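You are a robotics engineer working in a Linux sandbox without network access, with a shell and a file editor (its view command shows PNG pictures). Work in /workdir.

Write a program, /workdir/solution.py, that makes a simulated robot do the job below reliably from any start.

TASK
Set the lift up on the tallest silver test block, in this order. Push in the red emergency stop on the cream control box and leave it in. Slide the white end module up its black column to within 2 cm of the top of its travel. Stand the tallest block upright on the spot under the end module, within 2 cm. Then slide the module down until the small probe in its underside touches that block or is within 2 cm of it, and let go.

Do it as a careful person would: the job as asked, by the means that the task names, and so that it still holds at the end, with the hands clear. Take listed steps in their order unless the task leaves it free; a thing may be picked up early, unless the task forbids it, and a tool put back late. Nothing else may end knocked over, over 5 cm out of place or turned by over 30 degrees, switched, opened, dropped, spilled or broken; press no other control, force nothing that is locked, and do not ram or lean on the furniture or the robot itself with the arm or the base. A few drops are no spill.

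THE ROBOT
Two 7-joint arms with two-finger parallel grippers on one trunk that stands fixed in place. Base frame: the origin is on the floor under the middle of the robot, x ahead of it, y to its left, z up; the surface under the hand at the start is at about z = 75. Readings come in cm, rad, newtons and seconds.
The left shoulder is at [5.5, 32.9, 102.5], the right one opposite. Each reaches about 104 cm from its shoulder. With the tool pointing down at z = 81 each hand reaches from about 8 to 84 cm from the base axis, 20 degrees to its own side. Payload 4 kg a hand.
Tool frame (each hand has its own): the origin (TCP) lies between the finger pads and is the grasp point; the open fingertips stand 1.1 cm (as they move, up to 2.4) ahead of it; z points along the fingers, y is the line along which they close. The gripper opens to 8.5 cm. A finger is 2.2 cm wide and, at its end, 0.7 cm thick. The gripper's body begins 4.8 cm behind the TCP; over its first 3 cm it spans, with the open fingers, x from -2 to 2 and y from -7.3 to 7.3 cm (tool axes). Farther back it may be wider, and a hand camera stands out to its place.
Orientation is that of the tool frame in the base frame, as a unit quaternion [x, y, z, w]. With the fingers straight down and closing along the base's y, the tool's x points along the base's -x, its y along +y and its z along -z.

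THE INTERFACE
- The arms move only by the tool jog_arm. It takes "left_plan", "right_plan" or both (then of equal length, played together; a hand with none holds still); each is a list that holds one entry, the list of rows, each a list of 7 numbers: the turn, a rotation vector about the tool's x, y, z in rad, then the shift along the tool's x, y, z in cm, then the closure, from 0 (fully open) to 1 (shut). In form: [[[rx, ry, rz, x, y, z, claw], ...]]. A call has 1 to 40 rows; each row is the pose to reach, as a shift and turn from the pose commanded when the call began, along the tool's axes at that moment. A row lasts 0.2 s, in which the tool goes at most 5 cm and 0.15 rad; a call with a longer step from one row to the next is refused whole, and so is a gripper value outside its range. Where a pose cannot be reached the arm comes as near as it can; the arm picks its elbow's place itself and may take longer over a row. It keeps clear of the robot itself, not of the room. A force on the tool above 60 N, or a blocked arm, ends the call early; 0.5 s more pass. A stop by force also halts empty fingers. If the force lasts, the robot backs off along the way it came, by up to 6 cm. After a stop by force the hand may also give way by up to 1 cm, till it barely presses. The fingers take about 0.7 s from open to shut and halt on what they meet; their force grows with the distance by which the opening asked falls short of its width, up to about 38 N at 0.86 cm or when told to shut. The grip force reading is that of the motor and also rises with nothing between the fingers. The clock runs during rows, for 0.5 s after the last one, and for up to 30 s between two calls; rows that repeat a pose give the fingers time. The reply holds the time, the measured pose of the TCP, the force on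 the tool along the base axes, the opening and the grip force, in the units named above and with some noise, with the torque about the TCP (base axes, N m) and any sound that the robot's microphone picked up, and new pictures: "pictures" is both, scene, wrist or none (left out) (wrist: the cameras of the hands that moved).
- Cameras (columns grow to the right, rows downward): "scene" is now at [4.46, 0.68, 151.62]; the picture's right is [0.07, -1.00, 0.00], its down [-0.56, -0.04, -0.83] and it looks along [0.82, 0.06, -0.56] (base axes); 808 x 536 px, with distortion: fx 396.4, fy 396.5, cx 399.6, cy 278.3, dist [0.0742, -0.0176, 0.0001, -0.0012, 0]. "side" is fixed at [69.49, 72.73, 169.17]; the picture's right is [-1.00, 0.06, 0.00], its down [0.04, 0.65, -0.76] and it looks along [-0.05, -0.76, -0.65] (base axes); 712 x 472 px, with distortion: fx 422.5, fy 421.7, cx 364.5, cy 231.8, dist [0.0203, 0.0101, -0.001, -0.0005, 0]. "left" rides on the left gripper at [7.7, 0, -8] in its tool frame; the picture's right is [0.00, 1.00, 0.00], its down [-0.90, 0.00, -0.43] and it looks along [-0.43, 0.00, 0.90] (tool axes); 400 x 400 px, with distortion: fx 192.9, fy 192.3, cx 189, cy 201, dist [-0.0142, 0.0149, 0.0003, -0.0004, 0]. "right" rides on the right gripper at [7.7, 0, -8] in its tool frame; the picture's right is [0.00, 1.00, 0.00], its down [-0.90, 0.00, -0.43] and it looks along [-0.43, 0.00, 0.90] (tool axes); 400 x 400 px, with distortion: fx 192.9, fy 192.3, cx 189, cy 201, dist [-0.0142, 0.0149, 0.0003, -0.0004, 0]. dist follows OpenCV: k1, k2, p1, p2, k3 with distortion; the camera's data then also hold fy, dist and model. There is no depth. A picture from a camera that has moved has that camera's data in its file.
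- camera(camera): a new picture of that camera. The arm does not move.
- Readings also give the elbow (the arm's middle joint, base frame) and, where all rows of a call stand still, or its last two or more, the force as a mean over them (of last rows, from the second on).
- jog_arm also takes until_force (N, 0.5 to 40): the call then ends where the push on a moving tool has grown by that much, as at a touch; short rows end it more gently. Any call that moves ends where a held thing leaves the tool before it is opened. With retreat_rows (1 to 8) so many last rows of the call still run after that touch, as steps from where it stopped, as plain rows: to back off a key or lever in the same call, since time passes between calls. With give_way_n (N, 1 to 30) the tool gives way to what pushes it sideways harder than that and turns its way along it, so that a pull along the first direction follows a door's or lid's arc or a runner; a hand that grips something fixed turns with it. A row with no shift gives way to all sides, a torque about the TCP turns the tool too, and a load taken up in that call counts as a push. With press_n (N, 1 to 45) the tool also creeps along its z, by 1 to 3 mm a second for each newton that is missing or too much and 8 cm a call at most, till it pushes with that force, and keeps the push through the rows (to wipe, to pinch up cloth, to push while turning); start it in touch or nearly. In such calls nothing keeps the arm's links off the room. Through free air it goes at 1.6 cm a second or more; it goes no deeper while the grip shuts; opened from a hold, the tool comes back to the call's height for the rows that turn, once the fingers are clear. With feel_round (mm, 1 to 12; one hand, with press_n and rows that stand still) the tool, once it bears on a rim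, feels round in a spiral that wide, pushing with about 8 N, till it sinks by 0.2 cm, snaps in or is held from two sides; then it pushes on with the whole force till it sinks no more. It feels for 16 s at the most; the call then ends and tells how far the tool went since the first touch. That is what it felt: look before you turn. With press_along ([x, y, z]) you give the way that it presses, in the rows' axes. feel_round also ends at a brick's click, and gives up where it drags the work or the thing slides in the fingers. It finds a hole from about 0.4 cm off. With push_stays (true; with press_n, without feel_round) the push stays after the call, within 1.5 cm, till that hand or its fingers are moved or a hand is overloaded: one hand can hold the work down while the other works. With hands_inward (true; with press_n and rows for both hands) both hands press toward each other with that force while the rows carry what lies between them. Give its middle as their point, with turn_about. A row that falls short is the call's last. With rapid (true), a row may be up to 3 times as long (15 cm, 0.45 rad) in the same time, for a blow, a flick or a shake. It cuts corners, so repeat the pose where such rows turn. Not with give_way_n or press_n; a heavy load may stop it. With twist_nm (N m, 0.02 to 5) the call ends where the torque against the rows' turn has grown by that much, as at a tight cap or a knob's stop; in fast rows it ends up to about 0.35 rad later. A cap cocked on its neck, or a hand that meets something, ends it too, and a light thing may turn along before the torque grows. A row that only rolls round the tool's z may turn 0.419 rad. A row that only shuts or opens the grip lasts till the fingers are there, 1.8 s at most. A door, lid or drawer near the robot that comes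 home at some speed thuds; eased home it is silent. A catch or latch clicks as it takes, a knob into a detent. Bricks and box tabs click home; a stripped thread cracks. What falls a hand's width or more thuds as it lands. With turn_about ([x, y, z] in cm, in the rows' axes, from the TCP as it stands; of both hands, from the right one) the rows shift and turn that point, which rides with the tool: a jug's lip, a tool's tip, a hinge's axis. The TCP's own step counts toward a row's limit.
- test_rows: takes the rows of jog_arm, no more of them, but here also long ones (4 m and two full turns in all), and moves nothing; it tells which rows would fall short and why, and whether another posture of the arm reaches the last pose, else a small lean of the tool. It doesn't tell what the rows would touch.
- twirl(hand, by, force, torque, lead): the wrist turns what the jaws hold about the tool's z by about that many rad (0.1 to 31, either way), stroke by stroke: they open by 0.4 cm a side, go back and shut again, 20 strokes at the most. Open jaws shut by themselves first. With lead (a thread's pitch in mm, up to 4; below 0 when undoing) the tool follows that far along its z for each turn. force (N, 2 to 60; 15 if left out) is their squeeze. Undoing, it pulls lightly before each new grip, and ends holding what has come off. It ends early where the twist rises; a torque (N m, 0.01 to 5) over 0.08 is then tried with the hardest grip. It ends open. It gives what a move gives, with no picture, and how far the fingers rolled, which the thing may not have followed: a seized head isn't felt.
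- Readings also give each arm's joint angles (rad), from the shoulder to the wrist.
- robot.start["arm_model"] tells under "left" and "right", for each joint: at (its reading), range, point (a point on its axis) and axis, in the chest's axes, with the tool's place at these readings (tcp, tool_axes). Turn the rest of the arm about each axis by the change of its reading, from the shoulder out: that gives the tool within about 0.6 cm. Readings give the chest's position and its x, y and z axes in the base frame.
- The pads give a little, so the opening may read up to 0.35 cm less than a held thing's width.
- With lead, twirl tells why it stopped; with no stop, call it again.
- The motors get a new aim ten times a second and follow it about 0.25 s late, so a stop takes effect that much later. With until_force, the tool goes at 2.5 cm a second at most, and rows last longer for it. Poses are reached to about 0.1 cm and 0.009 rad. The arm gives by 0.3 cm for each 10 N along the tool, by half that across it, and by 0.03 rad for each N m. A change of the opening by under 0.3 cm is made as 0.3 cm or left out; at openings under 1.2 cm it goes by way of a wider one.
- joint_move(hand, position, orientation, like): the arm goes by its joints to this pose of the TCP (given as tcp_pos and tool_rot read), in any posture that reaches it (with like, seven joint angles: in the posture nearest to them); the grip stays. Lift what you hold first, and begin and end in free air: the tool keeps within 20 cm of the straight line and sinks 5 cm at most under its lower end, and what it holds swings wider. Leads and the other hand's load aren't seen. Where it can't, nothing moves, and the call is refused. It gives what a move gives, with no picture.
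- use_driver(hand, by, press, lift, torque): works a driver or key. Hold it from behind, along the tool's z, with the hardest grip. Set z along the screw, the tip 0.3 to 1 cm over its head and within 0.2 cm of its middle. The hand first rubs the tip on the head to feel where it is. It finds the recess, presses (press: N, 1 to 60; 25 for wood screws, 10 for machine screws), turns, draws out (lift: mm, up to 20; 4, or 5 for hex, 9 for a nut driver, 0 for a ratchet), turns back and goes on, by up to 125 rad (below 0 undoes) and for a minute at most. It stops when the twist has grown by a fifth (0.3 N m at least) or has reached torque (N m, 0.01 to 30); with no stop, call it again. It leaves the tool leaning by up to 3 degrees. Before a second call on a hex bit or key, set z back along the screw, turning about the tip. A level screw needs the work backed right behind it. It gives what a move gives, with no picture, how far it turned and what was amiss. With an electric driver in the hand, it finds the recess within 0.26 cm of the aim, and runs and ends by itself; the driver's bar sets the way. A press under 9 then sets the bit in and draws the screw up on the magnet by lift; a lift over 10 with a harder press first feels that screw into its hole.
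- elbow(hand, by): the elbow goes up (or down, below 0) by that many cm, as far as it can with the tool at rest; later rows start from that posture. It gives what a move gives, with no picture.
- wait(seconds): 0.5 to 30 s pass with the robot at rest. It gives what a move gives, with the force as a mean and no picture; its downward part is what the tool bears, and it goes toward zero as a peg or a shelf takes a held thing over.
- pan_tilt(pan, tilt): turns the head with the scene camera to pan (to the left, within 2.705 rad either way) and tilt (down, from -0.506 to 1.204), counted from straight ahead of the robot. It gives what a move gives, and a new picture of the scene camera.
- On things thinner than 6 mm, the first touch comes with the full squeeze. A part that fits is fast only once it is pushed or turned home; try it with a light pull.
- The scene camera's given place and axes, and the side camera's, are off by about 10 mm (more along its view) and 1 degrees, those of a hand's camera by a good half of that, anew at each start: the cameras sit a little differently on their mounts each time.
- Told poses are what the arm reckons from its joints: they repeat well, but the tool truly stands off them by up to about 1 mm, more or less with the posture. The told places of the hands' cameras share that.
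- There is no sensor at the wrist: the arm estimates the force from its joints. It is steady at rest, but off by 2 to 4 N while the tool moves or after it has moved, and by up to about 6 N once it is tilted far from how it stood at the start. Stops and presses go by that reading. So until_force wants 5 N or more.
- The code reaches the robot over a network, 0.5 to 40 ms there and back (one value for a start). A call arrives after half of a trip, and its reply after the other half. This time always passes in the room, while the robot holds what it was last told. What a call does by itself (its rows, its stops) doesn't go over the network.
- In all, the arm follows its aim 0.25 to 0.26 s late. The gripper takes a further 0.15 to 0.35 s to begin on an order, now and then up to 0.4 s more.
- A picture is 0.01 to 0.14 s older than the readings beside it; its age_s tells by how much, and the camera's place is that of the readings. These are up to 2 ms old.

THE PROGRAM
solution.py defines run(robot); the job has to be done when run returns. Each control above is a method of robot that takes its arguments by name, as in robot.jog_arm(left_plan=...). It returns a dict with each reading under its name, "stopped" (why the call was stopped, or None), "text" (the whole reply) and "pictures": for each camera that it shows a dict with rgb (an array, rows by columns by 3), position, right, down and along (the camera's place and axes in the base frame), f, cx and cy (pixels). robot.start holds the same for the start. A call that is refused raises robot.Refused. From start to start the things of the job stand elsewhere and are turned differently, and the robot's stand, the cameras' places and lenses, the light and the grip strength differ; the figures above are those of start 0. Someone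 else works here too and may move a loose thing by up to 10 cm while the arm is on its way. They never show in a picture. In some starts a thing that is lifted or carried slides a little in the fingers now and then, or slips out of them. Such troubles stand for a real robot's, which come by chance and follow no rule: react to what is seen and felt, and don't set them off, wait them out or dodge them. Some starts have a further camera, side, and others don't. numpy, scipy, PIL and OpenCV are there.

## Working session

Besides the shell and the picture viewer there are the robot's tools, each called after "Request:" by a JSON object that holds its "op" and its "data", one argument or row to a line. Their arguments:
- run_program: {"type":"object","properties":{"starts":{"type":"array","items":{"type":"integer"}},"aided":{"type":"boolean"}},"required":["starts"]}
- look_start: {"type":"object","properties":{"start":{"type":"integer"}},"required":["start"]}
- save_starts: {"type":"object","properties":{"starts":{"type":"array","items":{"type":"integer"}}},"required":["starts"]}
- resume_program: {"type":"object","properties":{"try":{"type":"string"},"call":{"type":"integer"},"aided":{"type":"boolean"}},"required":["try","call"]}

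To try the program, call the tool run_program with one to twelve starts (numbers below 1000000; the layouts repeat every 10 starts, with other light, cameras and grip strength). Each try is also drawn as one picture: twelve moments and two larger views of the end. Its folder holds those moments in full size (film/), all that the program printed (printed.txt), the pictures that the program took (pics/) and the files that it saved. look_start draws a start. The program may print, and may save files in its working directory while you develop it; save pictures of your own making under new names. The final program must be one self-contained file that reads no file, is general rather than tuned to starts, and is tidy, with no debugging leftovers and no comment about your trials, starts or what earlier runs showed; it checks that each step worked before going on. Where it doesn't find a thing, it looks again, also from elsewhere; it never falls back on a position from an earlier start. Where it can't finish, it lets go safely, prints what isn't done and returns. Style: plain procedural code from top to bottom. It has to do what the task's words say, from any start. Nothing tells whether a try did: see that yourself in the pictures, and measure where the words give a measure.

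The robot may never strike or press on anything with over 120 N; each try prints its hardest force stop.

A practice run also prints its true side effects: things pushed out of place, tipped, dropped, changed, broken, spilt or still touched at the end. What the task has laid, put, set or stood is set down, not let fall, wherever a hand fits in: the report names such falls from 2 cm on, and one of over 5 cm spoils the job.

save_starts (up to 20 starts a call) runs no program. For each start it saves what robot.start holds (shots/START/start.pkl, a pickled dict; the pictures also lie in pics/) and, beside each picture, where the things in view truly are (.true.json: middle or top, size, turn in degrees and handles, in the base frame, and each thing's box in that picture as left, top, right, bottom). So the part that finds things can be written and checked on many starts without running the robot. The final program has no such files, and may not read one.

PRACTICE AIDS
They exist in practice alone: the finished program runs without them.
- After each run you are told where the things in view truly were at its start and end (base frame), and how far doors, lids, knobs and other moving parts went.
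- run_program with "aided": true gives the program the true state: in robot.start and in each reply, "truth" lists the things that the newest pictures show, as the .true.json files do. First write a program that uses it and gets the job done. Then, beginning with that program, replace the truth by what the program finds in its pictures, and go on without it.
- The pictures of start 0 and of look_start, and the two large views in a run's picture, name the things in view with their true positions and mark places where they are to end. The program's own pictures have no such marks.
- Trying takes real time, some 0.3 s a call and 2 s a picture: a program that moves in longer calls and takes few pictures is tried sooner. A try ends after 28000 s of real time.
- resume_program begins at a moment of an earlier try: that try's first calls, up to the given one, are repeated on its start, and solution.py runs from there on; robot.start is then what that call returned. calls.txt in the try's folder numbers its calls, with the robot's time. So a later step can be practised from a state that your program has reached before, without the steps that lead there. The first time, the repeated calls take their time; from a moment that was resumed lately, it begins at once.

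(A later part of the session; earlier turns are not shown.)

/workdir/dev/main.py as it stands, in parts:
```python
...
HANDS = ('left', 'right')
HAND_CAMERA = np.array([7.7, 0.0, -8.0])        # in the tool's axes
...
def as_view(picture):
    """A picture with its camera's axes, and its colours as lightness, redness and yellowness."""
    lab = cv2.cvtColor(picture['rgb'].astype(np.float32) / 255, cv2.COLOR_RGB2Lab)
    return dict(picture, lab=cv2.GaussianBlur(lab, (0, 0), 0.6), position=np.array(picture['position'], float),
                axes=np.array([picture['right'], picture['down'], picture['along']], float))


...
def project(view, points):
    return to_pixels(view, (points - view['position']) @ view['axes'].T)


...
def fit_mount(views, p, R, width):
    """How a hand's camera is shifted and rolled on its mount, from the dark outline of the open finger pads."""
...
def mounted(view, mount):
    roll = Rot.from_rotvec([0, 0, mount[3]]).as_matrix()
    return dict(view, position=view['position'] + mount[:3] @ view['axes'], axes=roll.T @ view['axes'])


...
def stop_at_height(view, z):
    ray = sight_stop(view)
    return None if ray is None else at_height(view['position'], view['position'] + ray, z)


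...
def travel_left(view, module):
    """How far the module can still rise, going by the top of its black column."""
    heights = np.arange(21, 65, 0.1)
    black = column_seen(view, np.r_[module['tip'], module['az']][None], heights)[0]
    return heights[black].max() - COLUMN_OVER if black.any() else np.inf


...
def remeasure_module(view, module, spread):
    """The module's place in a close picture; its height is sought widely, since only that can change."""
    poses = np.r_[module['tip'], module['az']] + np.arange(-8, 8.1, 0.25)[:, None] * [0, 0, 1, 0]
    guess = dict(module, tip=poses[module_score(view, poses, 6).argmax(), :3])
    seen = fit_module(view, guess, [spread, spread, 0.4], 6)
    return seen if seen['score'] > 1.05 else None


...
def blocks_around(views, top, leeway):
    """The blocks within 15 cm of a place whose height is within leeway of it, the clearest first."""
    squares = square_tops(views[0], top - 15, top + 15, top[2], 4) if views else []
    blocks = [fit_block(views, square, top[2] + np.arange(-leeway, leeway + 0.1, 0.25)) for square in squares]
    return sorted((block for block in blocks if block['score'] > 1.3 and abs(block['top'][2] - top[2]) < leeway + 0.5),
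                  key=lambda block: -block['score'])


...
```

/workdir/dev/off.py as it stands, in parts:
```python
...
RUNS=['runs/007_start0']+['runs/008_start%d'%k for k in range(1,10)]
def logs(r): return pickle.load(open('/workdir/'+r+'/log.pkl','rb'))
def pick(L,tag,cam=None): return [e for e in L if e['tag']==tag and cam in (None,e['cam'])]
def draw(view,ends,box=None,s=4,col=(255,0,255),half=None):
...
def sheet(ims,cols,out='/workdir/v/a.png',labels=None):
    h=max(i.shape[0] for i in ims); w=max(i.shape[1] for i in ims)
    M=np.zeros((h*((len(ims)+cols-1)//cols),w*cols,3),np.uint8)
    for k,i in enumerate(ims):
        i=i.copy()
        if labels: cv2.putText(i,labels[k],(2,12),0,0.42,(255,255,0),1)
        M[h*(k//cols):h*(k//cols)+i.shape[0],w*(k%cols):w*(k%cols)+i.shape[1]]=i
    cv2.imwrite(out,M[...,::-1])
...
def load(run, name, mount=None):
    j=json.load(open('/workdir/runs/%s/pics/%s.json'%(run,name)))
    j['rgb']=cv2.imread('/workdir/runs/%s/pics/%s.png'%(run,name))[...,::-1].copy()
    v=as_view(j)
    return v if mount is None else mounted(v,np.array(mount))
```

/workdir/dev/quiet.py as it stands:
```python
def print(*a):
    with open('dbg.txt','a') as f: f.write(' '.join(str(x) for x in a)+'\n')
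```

```bash
cd /workdir; grep -n 'fit_mount\|fit_module\|travel\|module(' runs/011_start28/dbg.txt | cut -c1-200; for s in 21 22 23 24 25 26 27 29; do echo $s; grep fit_mount runs/011_start$s/dbg.txt | sed 's/.*-> //' | tr '\n' ' ' | cut -c1-520; echo; done
```

```text
5:fit_mount([50.12, 31.33, 100.39] R(az-12,p43) 8.51 ) -> [[0.24, -0.1, 0.23, 0.01] 4.90]
7:fit_mount([48.47, 23.37, 100.52] R(az-13,p43) 8.51 ) -> [[0.24, -0.16, 0.17, 0.0] 4.15]
22:fit_module(<view> {tip=[89.65, -16.42, 85.5] az=-0.16 score=2.05} [2 0.70 1.50] 4 ) -> {tip=[93.6, -16.67, 83.27] az=-0.09 score=1.90}
23:fit_module(<view> {tip=[102.53, -8.82, 100.5] az=-0.06 score=1.33} [2 0.70 1.50] 4 ) -> {tip=[107.54, -9.16, 98.22] az=-0.39 score=1.14}
24:fit_module(<view> {tip=[72.76, -19.38, 112.5] az=-0.23 score=1.31} [2 0.70 1.50] 4 ) -> {tip=[69.02, -18.5, 115.34] az=0.07 score=1.19}
25:scan_module(<view> ) -> {tip=[93.6, -16.67, 83.27] az=-0.09 score=1.90}
27:fit_mount([74.41, -14.86, 101.36] R(az-5,p0) 8.51 ) -> [[-0.29, -0.5, 1.41, 0.01] 1.87]
28:fit_module(<view> {tip=[93.6, -16.67, 83.27] az=-0.09 score=1.90} [2.50 2 2] 14 ) -> {tip=[93.38, -16.39, 84.4] az=-0.08 score=1.45}
29:locate_module( ) -> {tip=[93.38, -16.39, 84.4] az=-0.08 score=1.45}
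31:fit_mount([83.16, -15.54, 97.49] R(az-5,p-0) 8.51 ) -> [[-0.33, -0.49, 1.44, 0.01] 1.99]
32:fit_module(<view> {tip=[93.38, -16.39, 84.4] az=-0.08 score=1.45} [0.60 0.60 0.40] 6 ) -> {tip=[93.37, -16.53, 84.37] az=-0.08 score=1.31}
36:take_module( right {tip=[93.38, -16.39, 84.4] az=-0.08 score=1.45} 1.55 ) -> {tip=[93.37, -16.53, 84.37] az=-0.08 score=1.31}
49:fit_mount([82.96, -15.46, 124.24] R(az-5,p2) 8.51 ) -> [[-0.32, -0.46, 1.46, 0.01] 1.87]
51:fit_module(<view> {tip=[93.37, -16.53, 110.45] az=-0.08 score=1.31} [0.20 0.20 0.40] 6 ) -> {tip=[93.34, -16.51, 110.5] az=-0.08 score=1.29}
52:travel_left(<view> {tip=[93.34, -16.51, 110.5] az=-0.08 score=1.29} ) -> -0.10
53:raise_module( ) -> {tip=[93.34, -16.51, 110.5] az=-0.08 score=1.29}
58:fit_mount([44.55, 45.96, 106.96] R(az7,p56) 8.51 ) -> [[0.26, -0.17, 0.18, 0.01] 4.34]
60:fit_mount([46.5, 30.12, 106.91] R(az8,p56) 8.51 ) -> [[0.27, -0.17, 0.16, 0.0] 4.40]
68:fit_mount([33.26, -3.08, 106.94] R(az37,p56) 8.51 ) -> [[-0.38, -0.43, 1.48, 0.01] 1.81]
70:fit_mount([42.79, -16.07, 106.97] R(az37,p56) 8.51 ) -> [[-0.3, -0.45, 1.44, 0.01] 1.85]
78:fit_mount([38.99, -0.33, 99.88] R(az4,p30) 8.51 ) -> [[-0.34, -0.43, 1.5, 0.01] 2.02]
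85:fit_mount([44.87, 0.61, 86.14] R(az4,p30) 8.51 ) -> [[-0.28, -0.43, 1.48, 0.01] 2.17]
97:fit_mount([44.54, 45.91, 106.93] R(az8,p56) 8.51 ) -> [[0.25, -0.17, 0.17, 0.01] 4.47]
99:fit_mount([46.56, 30.16, 107.0] R(az8,p56) 8.51 ) -> [[0.24, -0.17, 0.16, 0.01] 4.37]
107:fit_mount([33.29, -3.12, 106.92] R(az36,p56) 8.51 ) -> [[-0.35, -0.44, 1.5, 0.01] 1.96]
109:fit_mount([42.79, -16.02, 106.95] R(az37,p56) 8.51 ) -> [[-0.31, -0.47, 1.45, 0.0] 2.04]
119:fit_mount([78.68, 41.95, 102.89] R(az30,p43) 8.51 ) -> [[0.26, -0.15, 0.17, 0.0] 4.12]
121:fit_mount([86.72, 28.18, 102.94] R(az31,p43) 8.51 ) -> [[0.25, -0.15, 0.13, 0.0] 4.03]
131:fit_mount([83.22, 58.59, 102.8] R(az-15,p43) 8.51 ) -> [[0.21, -0.19, 0.15, 0.01] 4.13]
133:fit_mount([78.82, 43.22, 103.07] R(az-15,p43) 8.51 ) -> [[0.22, -0.14, 0.18, 0.01] 4.14]
141:fit_mount([72.81, -24.85, 102.88] R(az-29,p43) 8.51 ) -> [[-0.33, -0.36, 1.57, 0.02] 2.32]
143:fit_mount([64.94, -38.78, 102.97] R(az-29,p43) 8.51 ) -> [[-0.31, -0.36, 1.51, 0.01] 2.38]
151:fit_mount([80.35, 36.51, 102.89] R(az-32,p43) 8.51 ) -> [[0.22, -0.16, 0.16, 0.0] 4.01]
153:fit_mount([71.89, 22.99, 102.95] R(az-31,p43) 8.51 ) -> [[0.18, -0.17, 0.18, 0.0] 3.97]
21
[[-0.12, -0.13, -0.37, -0.0] 4.55] [[-0.18, -0.18, -0.4, -0.0] 4.34] [[0.2, -0.09, 0.13, -0.01] 3.08] [[0.2, -0.08, 0.08, -0.01] 2.87] [[0.2, -0.1, 0.13, -0.01] 2.94] [[-0.1, -0.15, -0.43, -0.0] 4.42] [[-0.1, -0.17, -0.46, -0.0] 4.42] [[0.2, -0.05, 0.2, -0.01] 3.16] [[0.22, -0.03, 0.22, -0.01] 3.25] [[0.19, -0.02, 0.2, -0.01] 3.29] [[0.17, -0.04, 0.21, -0.01] 3.29] [[0.17, -0.05, 0.18, -0.01] 3.23] [[0.19, -0.05, 0.2, -0.0] 3.32] [[0.18, -0.05, 0.19, -0.01] 3.28] [[0.2, -0.06, 0.19, -0.01] 3.23] 

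22
[[0.39, -0.14, -0.91, -0.0] 4.42] [[0.41, -0.17, -0.96, -0.0] 3.85] [[-0.15, 0.32, -0.16, 0.0] 3.14] [[-0.15, 0.31, -0.23, 0.01] 2.81] [[-0.17, 0.27, -0.21, 0.01] 2.82] [[0.41, -0.23, -1.02, -0.01] 3.55] [[0.42, -0.18, -0.95, 0.0] 3.98] [[0.42, -0.21, -0.94, -0.0] 4.17] [[0.42, -0.21, -0.94, -0.0] 4.22] [[-0.13, 0.32, -0.2, 0.01] 2.90] [[-0.13, 0.34, -0.14, 0.01] 3.17] [[-0.16, 0.33, -0.17, 0.01] 3.11] [[-0.13, 0.33, -0.12, 0.0] 3.20] [[-0.17, 0.32, -0.14, 0.0] 3.03] [[-0.15, 0.34, -0.14, 0.0] 3.12] 

23
[[0.43, -0.12, -0.24, 0.01] 4.33] [[0.42, -0.13, -0.3, 0.01] 4.17] [[-0.11, -0.14, -0.52, -0.0] 3.17] [[-0.09, -0.15, -0.56, 0.0] 3.12] [[-0.04, -0.16, -0.57, 0.0] 2.92] [[0.42, -0.13, -0.3, 0.01] 4.15] [[0.42, -0.15, -0.3, 0.01] 4.09] [[-0.06, -0.19, -0.55, 0.0] 3.16] [[-0.07, -0.14, -0.55, 0.0] 3.27] [[-0.02, -0.19, -0.52, 0.0] 3.29] [[-0.02, -0.22, -0.55, 0.0] 3.24] [[-0.05, -0.21, -0.56, 0.0] 3.21] [[-0.07, -0.16, -0.52, 0.0] 3.23] [[-0.07, -0.15, -0.54, 0.01] 3.13] [[-0.06, -0.18, -0.54, 0.0] 3.13] 

24
[[-0.44, 0.13, 0.19, 0.01] 5.08] [[-0.43, 0.16, 0.21, 0.0] 4.88] [[0.32, -0.53, 0.41, 0.0] 3.05] [[0.34, -0.54, 0.38, 0.0] 3.04] [[0.32, -0.54, 0.36, 0.0] 2.94] [[-0.48, 0.15, 0.19, 0.0] 4.83] [[-0.49, 0.13, 0.2, 0.0] 4.78] [[0.35, -0.51, 0.39, 0.0] 3.16] [[0.33, -0.53, 0.34, 0.0] 2.77] [[-0.49, 0.15, 0.18, 0.0] 4.68] [[-0.46, 0.11, 0.17, 0.0] 4.48] [[0.31, -0.53, 0.28, 0.0] 2.54] [[0.31, -0.55, 0.26, 0.0] 2.49] [[0.31, -0.57, 0.3, 0.0] 2.53] [[0.3, -0.56, 0.31, 0.0] 2.63] [[0.33, -0.57, 0.29, 0.0] 2.69] [[0.31, -0

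25
[[-0.07, -0.23, -0.98, -0.02] 4.23] [[-0.11, -0.26, -0.99, -0.01] 4.07] [[0.01, -0.4, -0.89, 0.0] 2.46] [[0.04, -0.39, -0.86, -0.0] 2.56] [[-0.0, -0.41, -0.87, 0.0] 2.48] [[-0.08, -0.26, -1.05, -0.01] 3.71] [[-0.1, -0.27, -0.96, -0.01] 4.06] [[-0.09, -0.23, -1.02, -0.01] 3.95] [[-0.12, -0.25, -1.0, -0.01] 3.86] [[0.05, -0.38, -0.83, 0.0] 2.59] [[0.01, -0.41, -0.82, 0.0] 2.66] [[0.04, -0.34, -0.83, -0.0] 2.71] [[0.02, -0.33, -0.85, 0.0] 2.47] [[0.01, -0.35, -0.88, 0.0] 2.40] [[0.02, -0.38, -0.84, 0.0] 2.52] 

26
[[0.4, 0.18, -0.92, -0.0] 4.79] [[0.41, 0.18, -0.94, -0.0] 4.30] [[0.35, 0.14, 0.21, 0.01] 2.70] [[0.34, 0.16, 0.21, 0.01] 2.73] [[0.35, 0.15, 0.18, 0.01] 2.67] [[0.38, 0.18, -0.91, -0.0] 4.19] [[0.38, 0.2, -0.91, -0.0] 4.29] [[0.37, 0.14, 0.19, 0.01] 2.82] [[0.39, 0.15, 0.2, 0.01] 2.96] [[0.41, 0.19, 0.17, 0.01] 2.79] [[0.41, 0.19, 0.19, 0.01] 2.89] [[0.37, 0.17, 0.21, 0.01] 2.92] [[0.34, 0.2, 0.25, 0.01] 2.95] [[0.35, 0.18, 0.22, 0.01] 2.89] [[0.34, 0.15, 0.21, 0.01] 2.79] 

27
[[-0.15, 0.14, 0.27, -0.0] 3.65] [[-0.23, 0.13, 0.25, -0.0] 3.35] [[0.0, -0.37, 0.71, -0.01] 3.04] [[0.03, -0.38, 0.74, -0.0] 3.11] [[-0.01, -0.39, 0.66, -0.0] 2.81] [[-0.22, 0.1, 0.18, -0.01] 3.29] [[-0.28, 0.13, 0.19, -0.01] 3.26] [[0.01, -0.38, 0.7, -0.0] 3.07] [[0.01, -0.35, 0.72, -0.0] 3.13] [[0.01, -0.33, 0.62, -0.0] 2.99] [[-0.04, -0.35, 0.63, -0.0] 2.84] [[0.01, -0.42, 0.68, -0.0] 2.87] [[-0.03, -0.43, 0.69, -0.0] 2.86] [[-0.01, -0.42, 0.69, -0.0] 2.85] [[-0.04, -0.4, 0.68, -0.0] 2.86] 

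29
[[0.07, -0.26, -0.46, 0.0] 4.51] [[0.07, -0.32, -0.61, 0.0] 3.80] [[-0.32, -0.1, 0.73, -0.0] 2.62] [[-0.34, -0.1, 0.73, -0.0] 2.71] [[-0.31, -0.07, 0.76, -0.0] 2.84] [[-0.28, -0.11, 0.77, -0.0] 2.93] [[-0.33, -0.07, 0.79, 0.0] 3.11] [[0.05, -0.31, -0.6, 0.0] 3.82] [[0.05, -0.3, -0.58, 0.0] 3.88] [[-0.31, -0.04, 0.79, -0.0] 3.10] [[-0.32, -0.06, 0.77, -0.0] 3.17] [[-0.25, -0.04, 0.78, -0.0] 3.15] [[-0.31, -0.06, 0.83, -0.0] 3.17] [[-0.28, -0.06, 0.83, -0.0] 3.22] [[-0.26, -0.07, 0.83, -0.0] 3.17] [[-0.32, -0.03, 0.8
```

```bash
cd /workdir; ls runs/011_start28/pics | grep right.png | tr '\n' ' '; cat > dev/t17.py <<'EOF'
exec(open('/workdir/dev/off.py').read()); exec(open('/workdir/dev/main.py').read())
import glob,os
def pads(v,mount,width=8.51):
    A=np.array([[0,1,0],[-0.9015,0,-0.4328],[-0.4328,0,0.9015]]) # camera axes in tool
    R=v['axes'].T@A; p=v['position']-R@HAND_CAMERA
    return p,R
ims=[];lab=[]
for run in ('011_start28','011_start25'):
    names=sorted(os.path.basename(f)[:-4] for f in glob.glob('/workdir/runs/%s/pics/*_right.png'%run))[1:]
    V=[load(run,n) for n in names[:5]]
    for vs in ([V[0]],[V[3]],V):
        v=vs[-1]; p,R=pads(v,None)
        m,s=fit_mount(vs,p,R,8.51)
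        half, tip, root, inner, outer = 1.05, 1.0, -2.6, 8.51 / 2, 8.51 / 2 + 0.7
        pad = np.array([[-half, outer, root], [-half, inner, root], [-half, inner, tip],[half, inner, tip], [half, outer, tip], [half, outer, tip - 0.9]])
        edges = np.stack([pad[:-1], pad[1:]], 1); edges = np.concatenate([edges, edges[:, ::-1] * [1, -1, 1]])
        px=project(mounted(v,m),edges@R.T+p)
        vv=dict(v,rgb=np.mean([x['rgb'] for x in vs],0).astype(np.uint8))
        ims.append(draw(vv,px,(30,200,350,340),s=2,col=(0,255,0))); lab.append('%s %s %.2f'%(run,m.round(2),s))
sheet(ims,2,labels=lab)
EOF
python3 dev/t17.py
```

```text
000_right.png 029_right.png 031_right.png 051_right.png 064_right.png 067_right.png 069_right.png 072_right.png 085_right.png 087_right.png 107_right.png 109_right.png 
```

View /workdir/v/a.png

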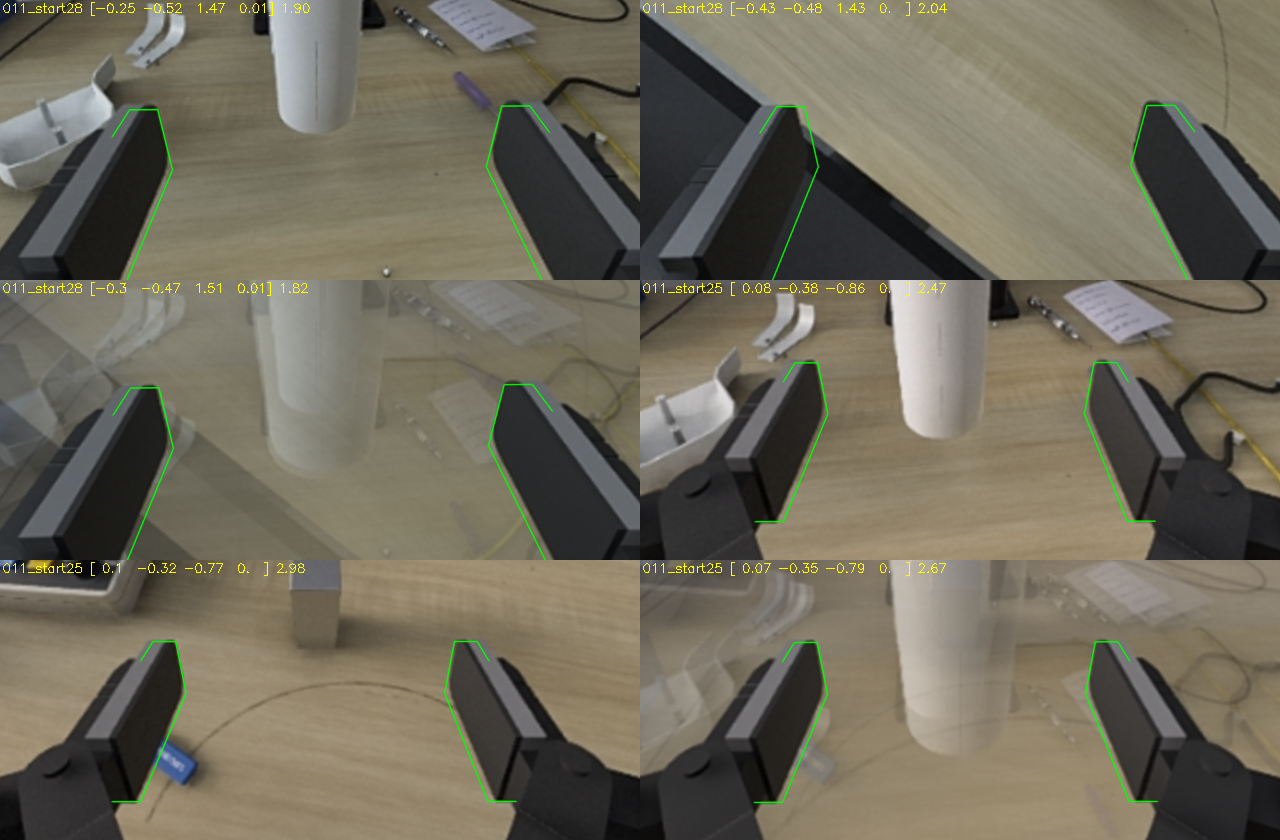

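```bash
cd /workdir; cat > dev/t18.py <<'EOF'
exec(open('/workdir/dev/off.py').read()); exec(open('/workdir/dev/main.py').read())
import glob,os
def pads(v):
    A=np.array([[0,1,0],[-0.9015,0,-0.4328],[-0.4328,0,0.9015]]) # camera axes in tool
    R=v['axes'].T@A; p=v['position']-R@HAND_CAMERA
    return p,R
ims=[];lab=[]
for s in range(21,30):
    run='011_start%d'%s; o=run
    for hand in HANDS:
        names=sorted(os.path.basename(f)[:-4] for f in glob.glob('/workdir/runs/%s/pics/*_%s.png'%(run,hand)))
        V=[load(run,n) for n in names[:3]]
        for vs in ([V[0]],V[1:]):
            v=vs[-1]; p,R=pads(v); m,sc=fit_mount(vs,p,R,8.52); o+=' | %s %.2f'%(m[:3].round(2),sc)
        if s in (21,28):
            half, tip, root, inner, outer = 1.05, 1.0, -2.6, 8.51 / 2, 8.51 / 2 + 0.7
            pad = np.array([[-half, outer, root], [-half, inner, root], [-half, inner, tip],[half, inner, tip], [half, outer, tip], [half, outer, tip - 0.9]])
            edges = np.stack([pad[:-1], pad[1:]], 1); edges = np.concatenate([edges, edges[:, ::-1] * [1, -1, 1]])
            px=project(mounted(v,m),edges@R.T+p)
            ims.append(draw(v,px,(20,200,380,380),s=2,col=(0,255,0))); lab.append('%s %s %s %.2f f%.1f %.1f'%(run,hand,m.round(2),sc,v['f'],v['cx']))
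    print(o)
sheet(ims,2,labels=lab)
EOF
python3 dev/t18.py
```

```text
011_start21 | [-0.13 -0.08 -0.36] 5.15 | [-0.12 -0.14 -0.47] 4.34 | [0.19 0.02 0.44] 4.51 | [ 0.22 -0.15  0.18] 2.91
011_start22 | [ 0.31 -0.19 -0.83] 4.53 | [ 0.35 -0.26 -0.99] 3.79 | [-0.12  0.42  0.02] 4.67 | [-0.13  0.29 -0.21] 2.82
011_start23 | [ 0.42 -0.2  -0.23] 4.39 | [ 0.42 -0.22 -0.27] 4.20 | [-0.05 -0.03 -0.34] 4.76 | [-0.04 -0.16 -0.55] 3.13
011_start24 | [-0.44  0.11  0.26] 5.33 | [-0.45  0.08  0.2 ] 4.80 | [ 0.26 -0.41  0.62] 5.19 | [ 0.3  -0.56  0.39] 3.02
011_start25 | [-0.18 -0.25 -0.89] 4.14 | [-0.17 -0.28 -0.97] 4.21 | [ 0.07 -0.2  -0.55] 4.67 | [ 0.06 -0.37 -0.84] 2.59
011_start26 | [ 0.34  0.13 -0.85] 4.93 | [ 0.34  0.07 -0.98] 4.13 | [0.33 0.31 0.36] 4.42 | [0.32 0.16 0.14] 2.69
011_start27 | [-0.17  0.17  0.41] 5.16 | [-0.16  0.06  0.22] 3.36 | [-0.03 -0.28  0.84] 3.99 | [-0.01 -0.38  0.71] 3.11
011_start28 | [ 0.21 -0.08  0.23] 4.86 | [ 0.19 -0.14  0.12] 4.16 | [-0.27 -0.3   1.75] 4.22 | [-0.26 -0.52  1.48] 1.99
011_start29 | [ 0.01 -0.28 -0.49] 4.77 | [-0.   -0.36 -0.63] 3.80 | [-0.22  0.06  0.96] 4.61 | [-0.25 -0.09  0.73] 2.74
```

View /workdir/v/a.png

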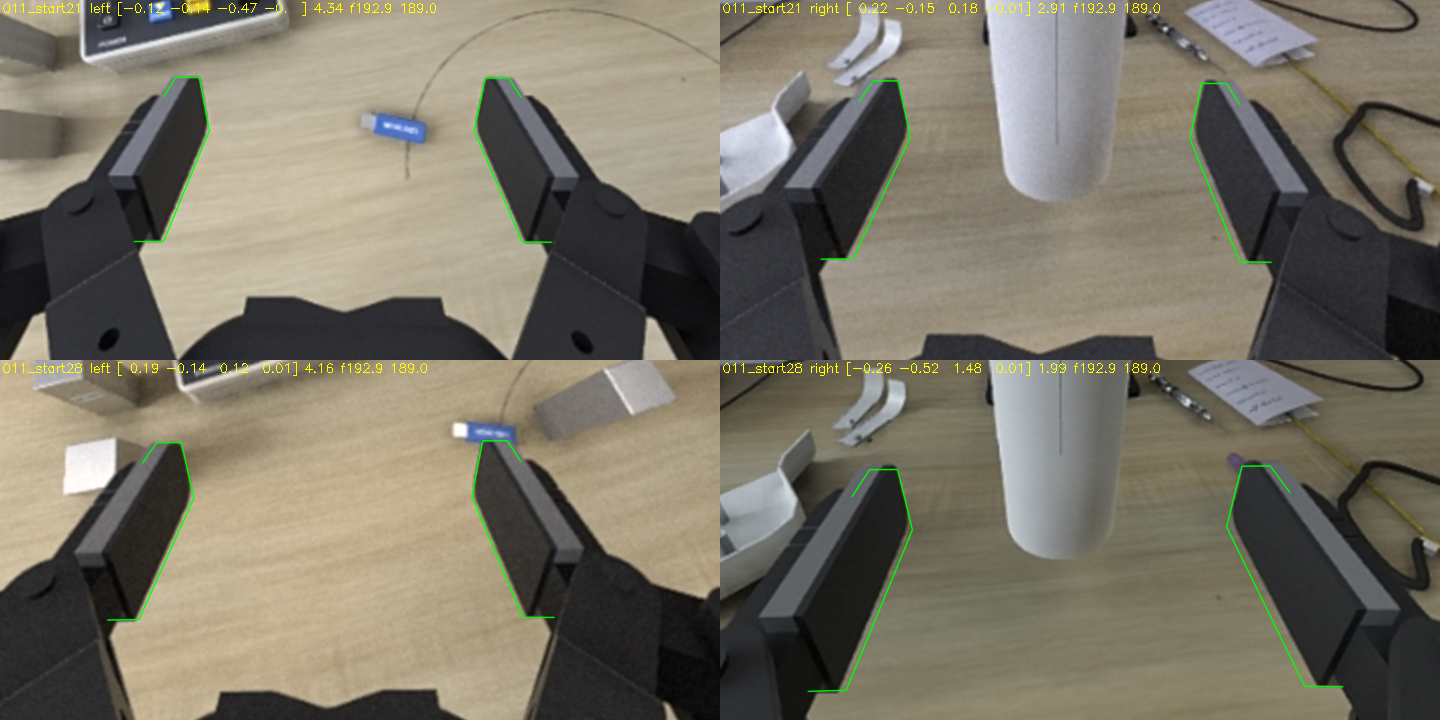

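```bash
cd /workdir; cat > dev/t19.py <<'EOF'
exec(open('/workdir/dev/off.py').read()); exec(open('/workdir/dev/main.py').read())
M0=pickle.load(open('/workdir/dev/mounts.pkl','rb')); M1={}
def pads(v):
    A=np.array([[0,1,0],[-0.9015,0,-0.4328],[-0.4328,0,0.9015]])
    R=v['axes'].T@A; p=v['position']-R@HAND_CAMERA
    return p,R
for k,r in enumerate(RUNS):
    S=pickle.load(open('/workdir/shots/%d/start.pkl'%k,'rb'))
    for h in HANDS:
        v=as_view(S['pictures'][h]); M1[r,h],sc=fit_mount([v],np.array(S[h+'_tcp_pos']),Rot.from_quat(S[h+'_tool_rot']).as_matrix(),S[h+'_gripper_width'])
        print(k,h,(M1[r,h]-M0[r,h]).round(2),'%.1f'%sc,end=' ')
    print()
pickle.dump(M1,open('/workdir/dev/mounts1.pkl','wb'))
for M in (M0,M1):
    E={}
    for r in RUNS:
        L=logs(r)
        for e in L:
            if e['cam']!='scene': e['v']=mounted(as_view(e['pic']),M[r,e['cam']])
        tipof=lambda e: np.array([*e['truth']['end module']['handles'][0][:2],81.86+e['truth']['end module']['now']])
        for tag in ('module_near','top_near','down_near'):
            e=pick(L,tag)[0]; tip=tipof(e); s=remeasure_module(e['v'],dict(tip=tip+[.3,.3,1],az=-.098),.5)
            E.setdefault(tag,[]).append([*(s['tip']-tip),s['score']]+([travel_left(e['v'],s)+e['truth']['end module']['now']-28] if tag=='top_near' else []))
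        for tag in ('pick_far','pick_near','placed_near','tall'):
            e=pick(L,tag)[0]; b=e['truth']['tall test block']; top=np.array([*b['centre'][:2],b['centre'][2]+5.5])
            s=blocks_around([x['v'] for x in pick(L,tag)],top+[1,1,.4],1.25)[0]; E.setdefault(tag,[]).append([*(s['top']-top),s['score']])
        e=pick(L,'stop_near')[0]; c=np.array(e['truth']['emergency stop']['centre']); E.setdefault('stop',[]).append(stop_at_height(e['v'],81.8)[:2]-c[:2])
    for k,v in E.items(): print(k,np.mean(v,0),np.std(v,0),np.min(v,0)[3:])
EOF
python3 dev/t19.py
```

```text
0 left [-0.04  0.11  0.13 -0.  ] 4.9 0 right [0.11 0.02 0.14 0.  ] 4.7 
1 left [ 0.02  0.11  0.13 -0.  ] 5.1 1 right [0.02 0.04 0.15 0.  ] 4.4 
2 left [0.08 0.   0.22 0.  ] 4.6 2 right [-0.06  0.05  0.11 -0.  ] 4.8 
3 left [-0.08  0.17  0.11  0.  ] 4.4 3 right [ 0.1   0.07  0.18 -0.  ] 4.3 
4 left [ 0.01  0.14  0.12 -0.  ] 4.9 4 right [-0.01 -0.01  0.11 -0.  ] 5.2 
5 left [-0.08 -0.05  0.1  -0.  ] 3.8 5 right [0.06 0.16 0.1  0.  ] 4.7 
6 left [-0.16  0.01  0.14 -0.  ] 4.9 6 right [ 0.13  0.09  0.05 -0.  ] 4.3 
7 left [-0.07  0.08  0.14 -0.  ] 4.4 7 right [ 0.13 -0.03  0.11  0.  ] 3.9 
8 left [-0.03 -0.12  0.01  0.  ] 4.6 8 right [-0.05  0.18  0.07 -0.  ] 4.9 
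9 left [ 0.01  0.16  0.11 -0.  ] 5.2 9 right [0.06 0.01 0.07 0.  ] 4.6 
module_near [0.07 0.08 0.08 1.53] [0.05 0.07 0.12 0.08] [1.42]
top_near [ 0.09  0.1   0.11  1.53 -0.07] [0.07 0.09 0.13 0.1  0.21] [ 1.36 -0.4 ]
down_near [0.13 0.08 0.05 1.59] [0.08 0.08 0.11 0.1 ] [1.4]
pick_far [0.05 0.05 0.17 1.96] [0.21 0.19 0.39 0.08] [1.83]
pick_near [0.06 0.02 0.1  1.97] [0.07 0.04 0.15 0.09] [1.8]
placed_near [0.06 0.01 0.09 1.95] [0.07 0.08 0.17 0.07] [1.83]
tall [-0.04  0.06  0.28  1.96] [0.11 0.11 0.28 0.1 ] [1.78]
stop [0.11 0.09] [0.07 0.08] []
module_near [ 0.14  0.03 -0.02  1.53] [0.05 0.11 0.13 0.07] [1.42]
top_near [ 0.15  0.05  0.01  1.53 -0.07] [0.07 0.12 0.13 0.09 0.21] [ 1.36 -0.4 ]
down_near [ 0.2   0.03 -0.05  1.59] [0.07 0.09 0.11 0.1 ] [1.4]
pick_far [0.09 0.05 0.02 1.96] [0.19 0.23 0.43 0.08] [1.83]
pick_near [ 0.11 -0.01 -0.05  1.97] [0.12 0.09 0.11 0.1 ] [1.8]
placed_near [ 0.07 -0.03 -0.01  1.94] [0.1  0.12 0.15 0.07] [1.82]
tall [-0.02  0.01  0.14  1.97] [0.13 0.11 0.29 0.09] [1.77]
stop [0.05 0.13] [0.12 0.09] []
```

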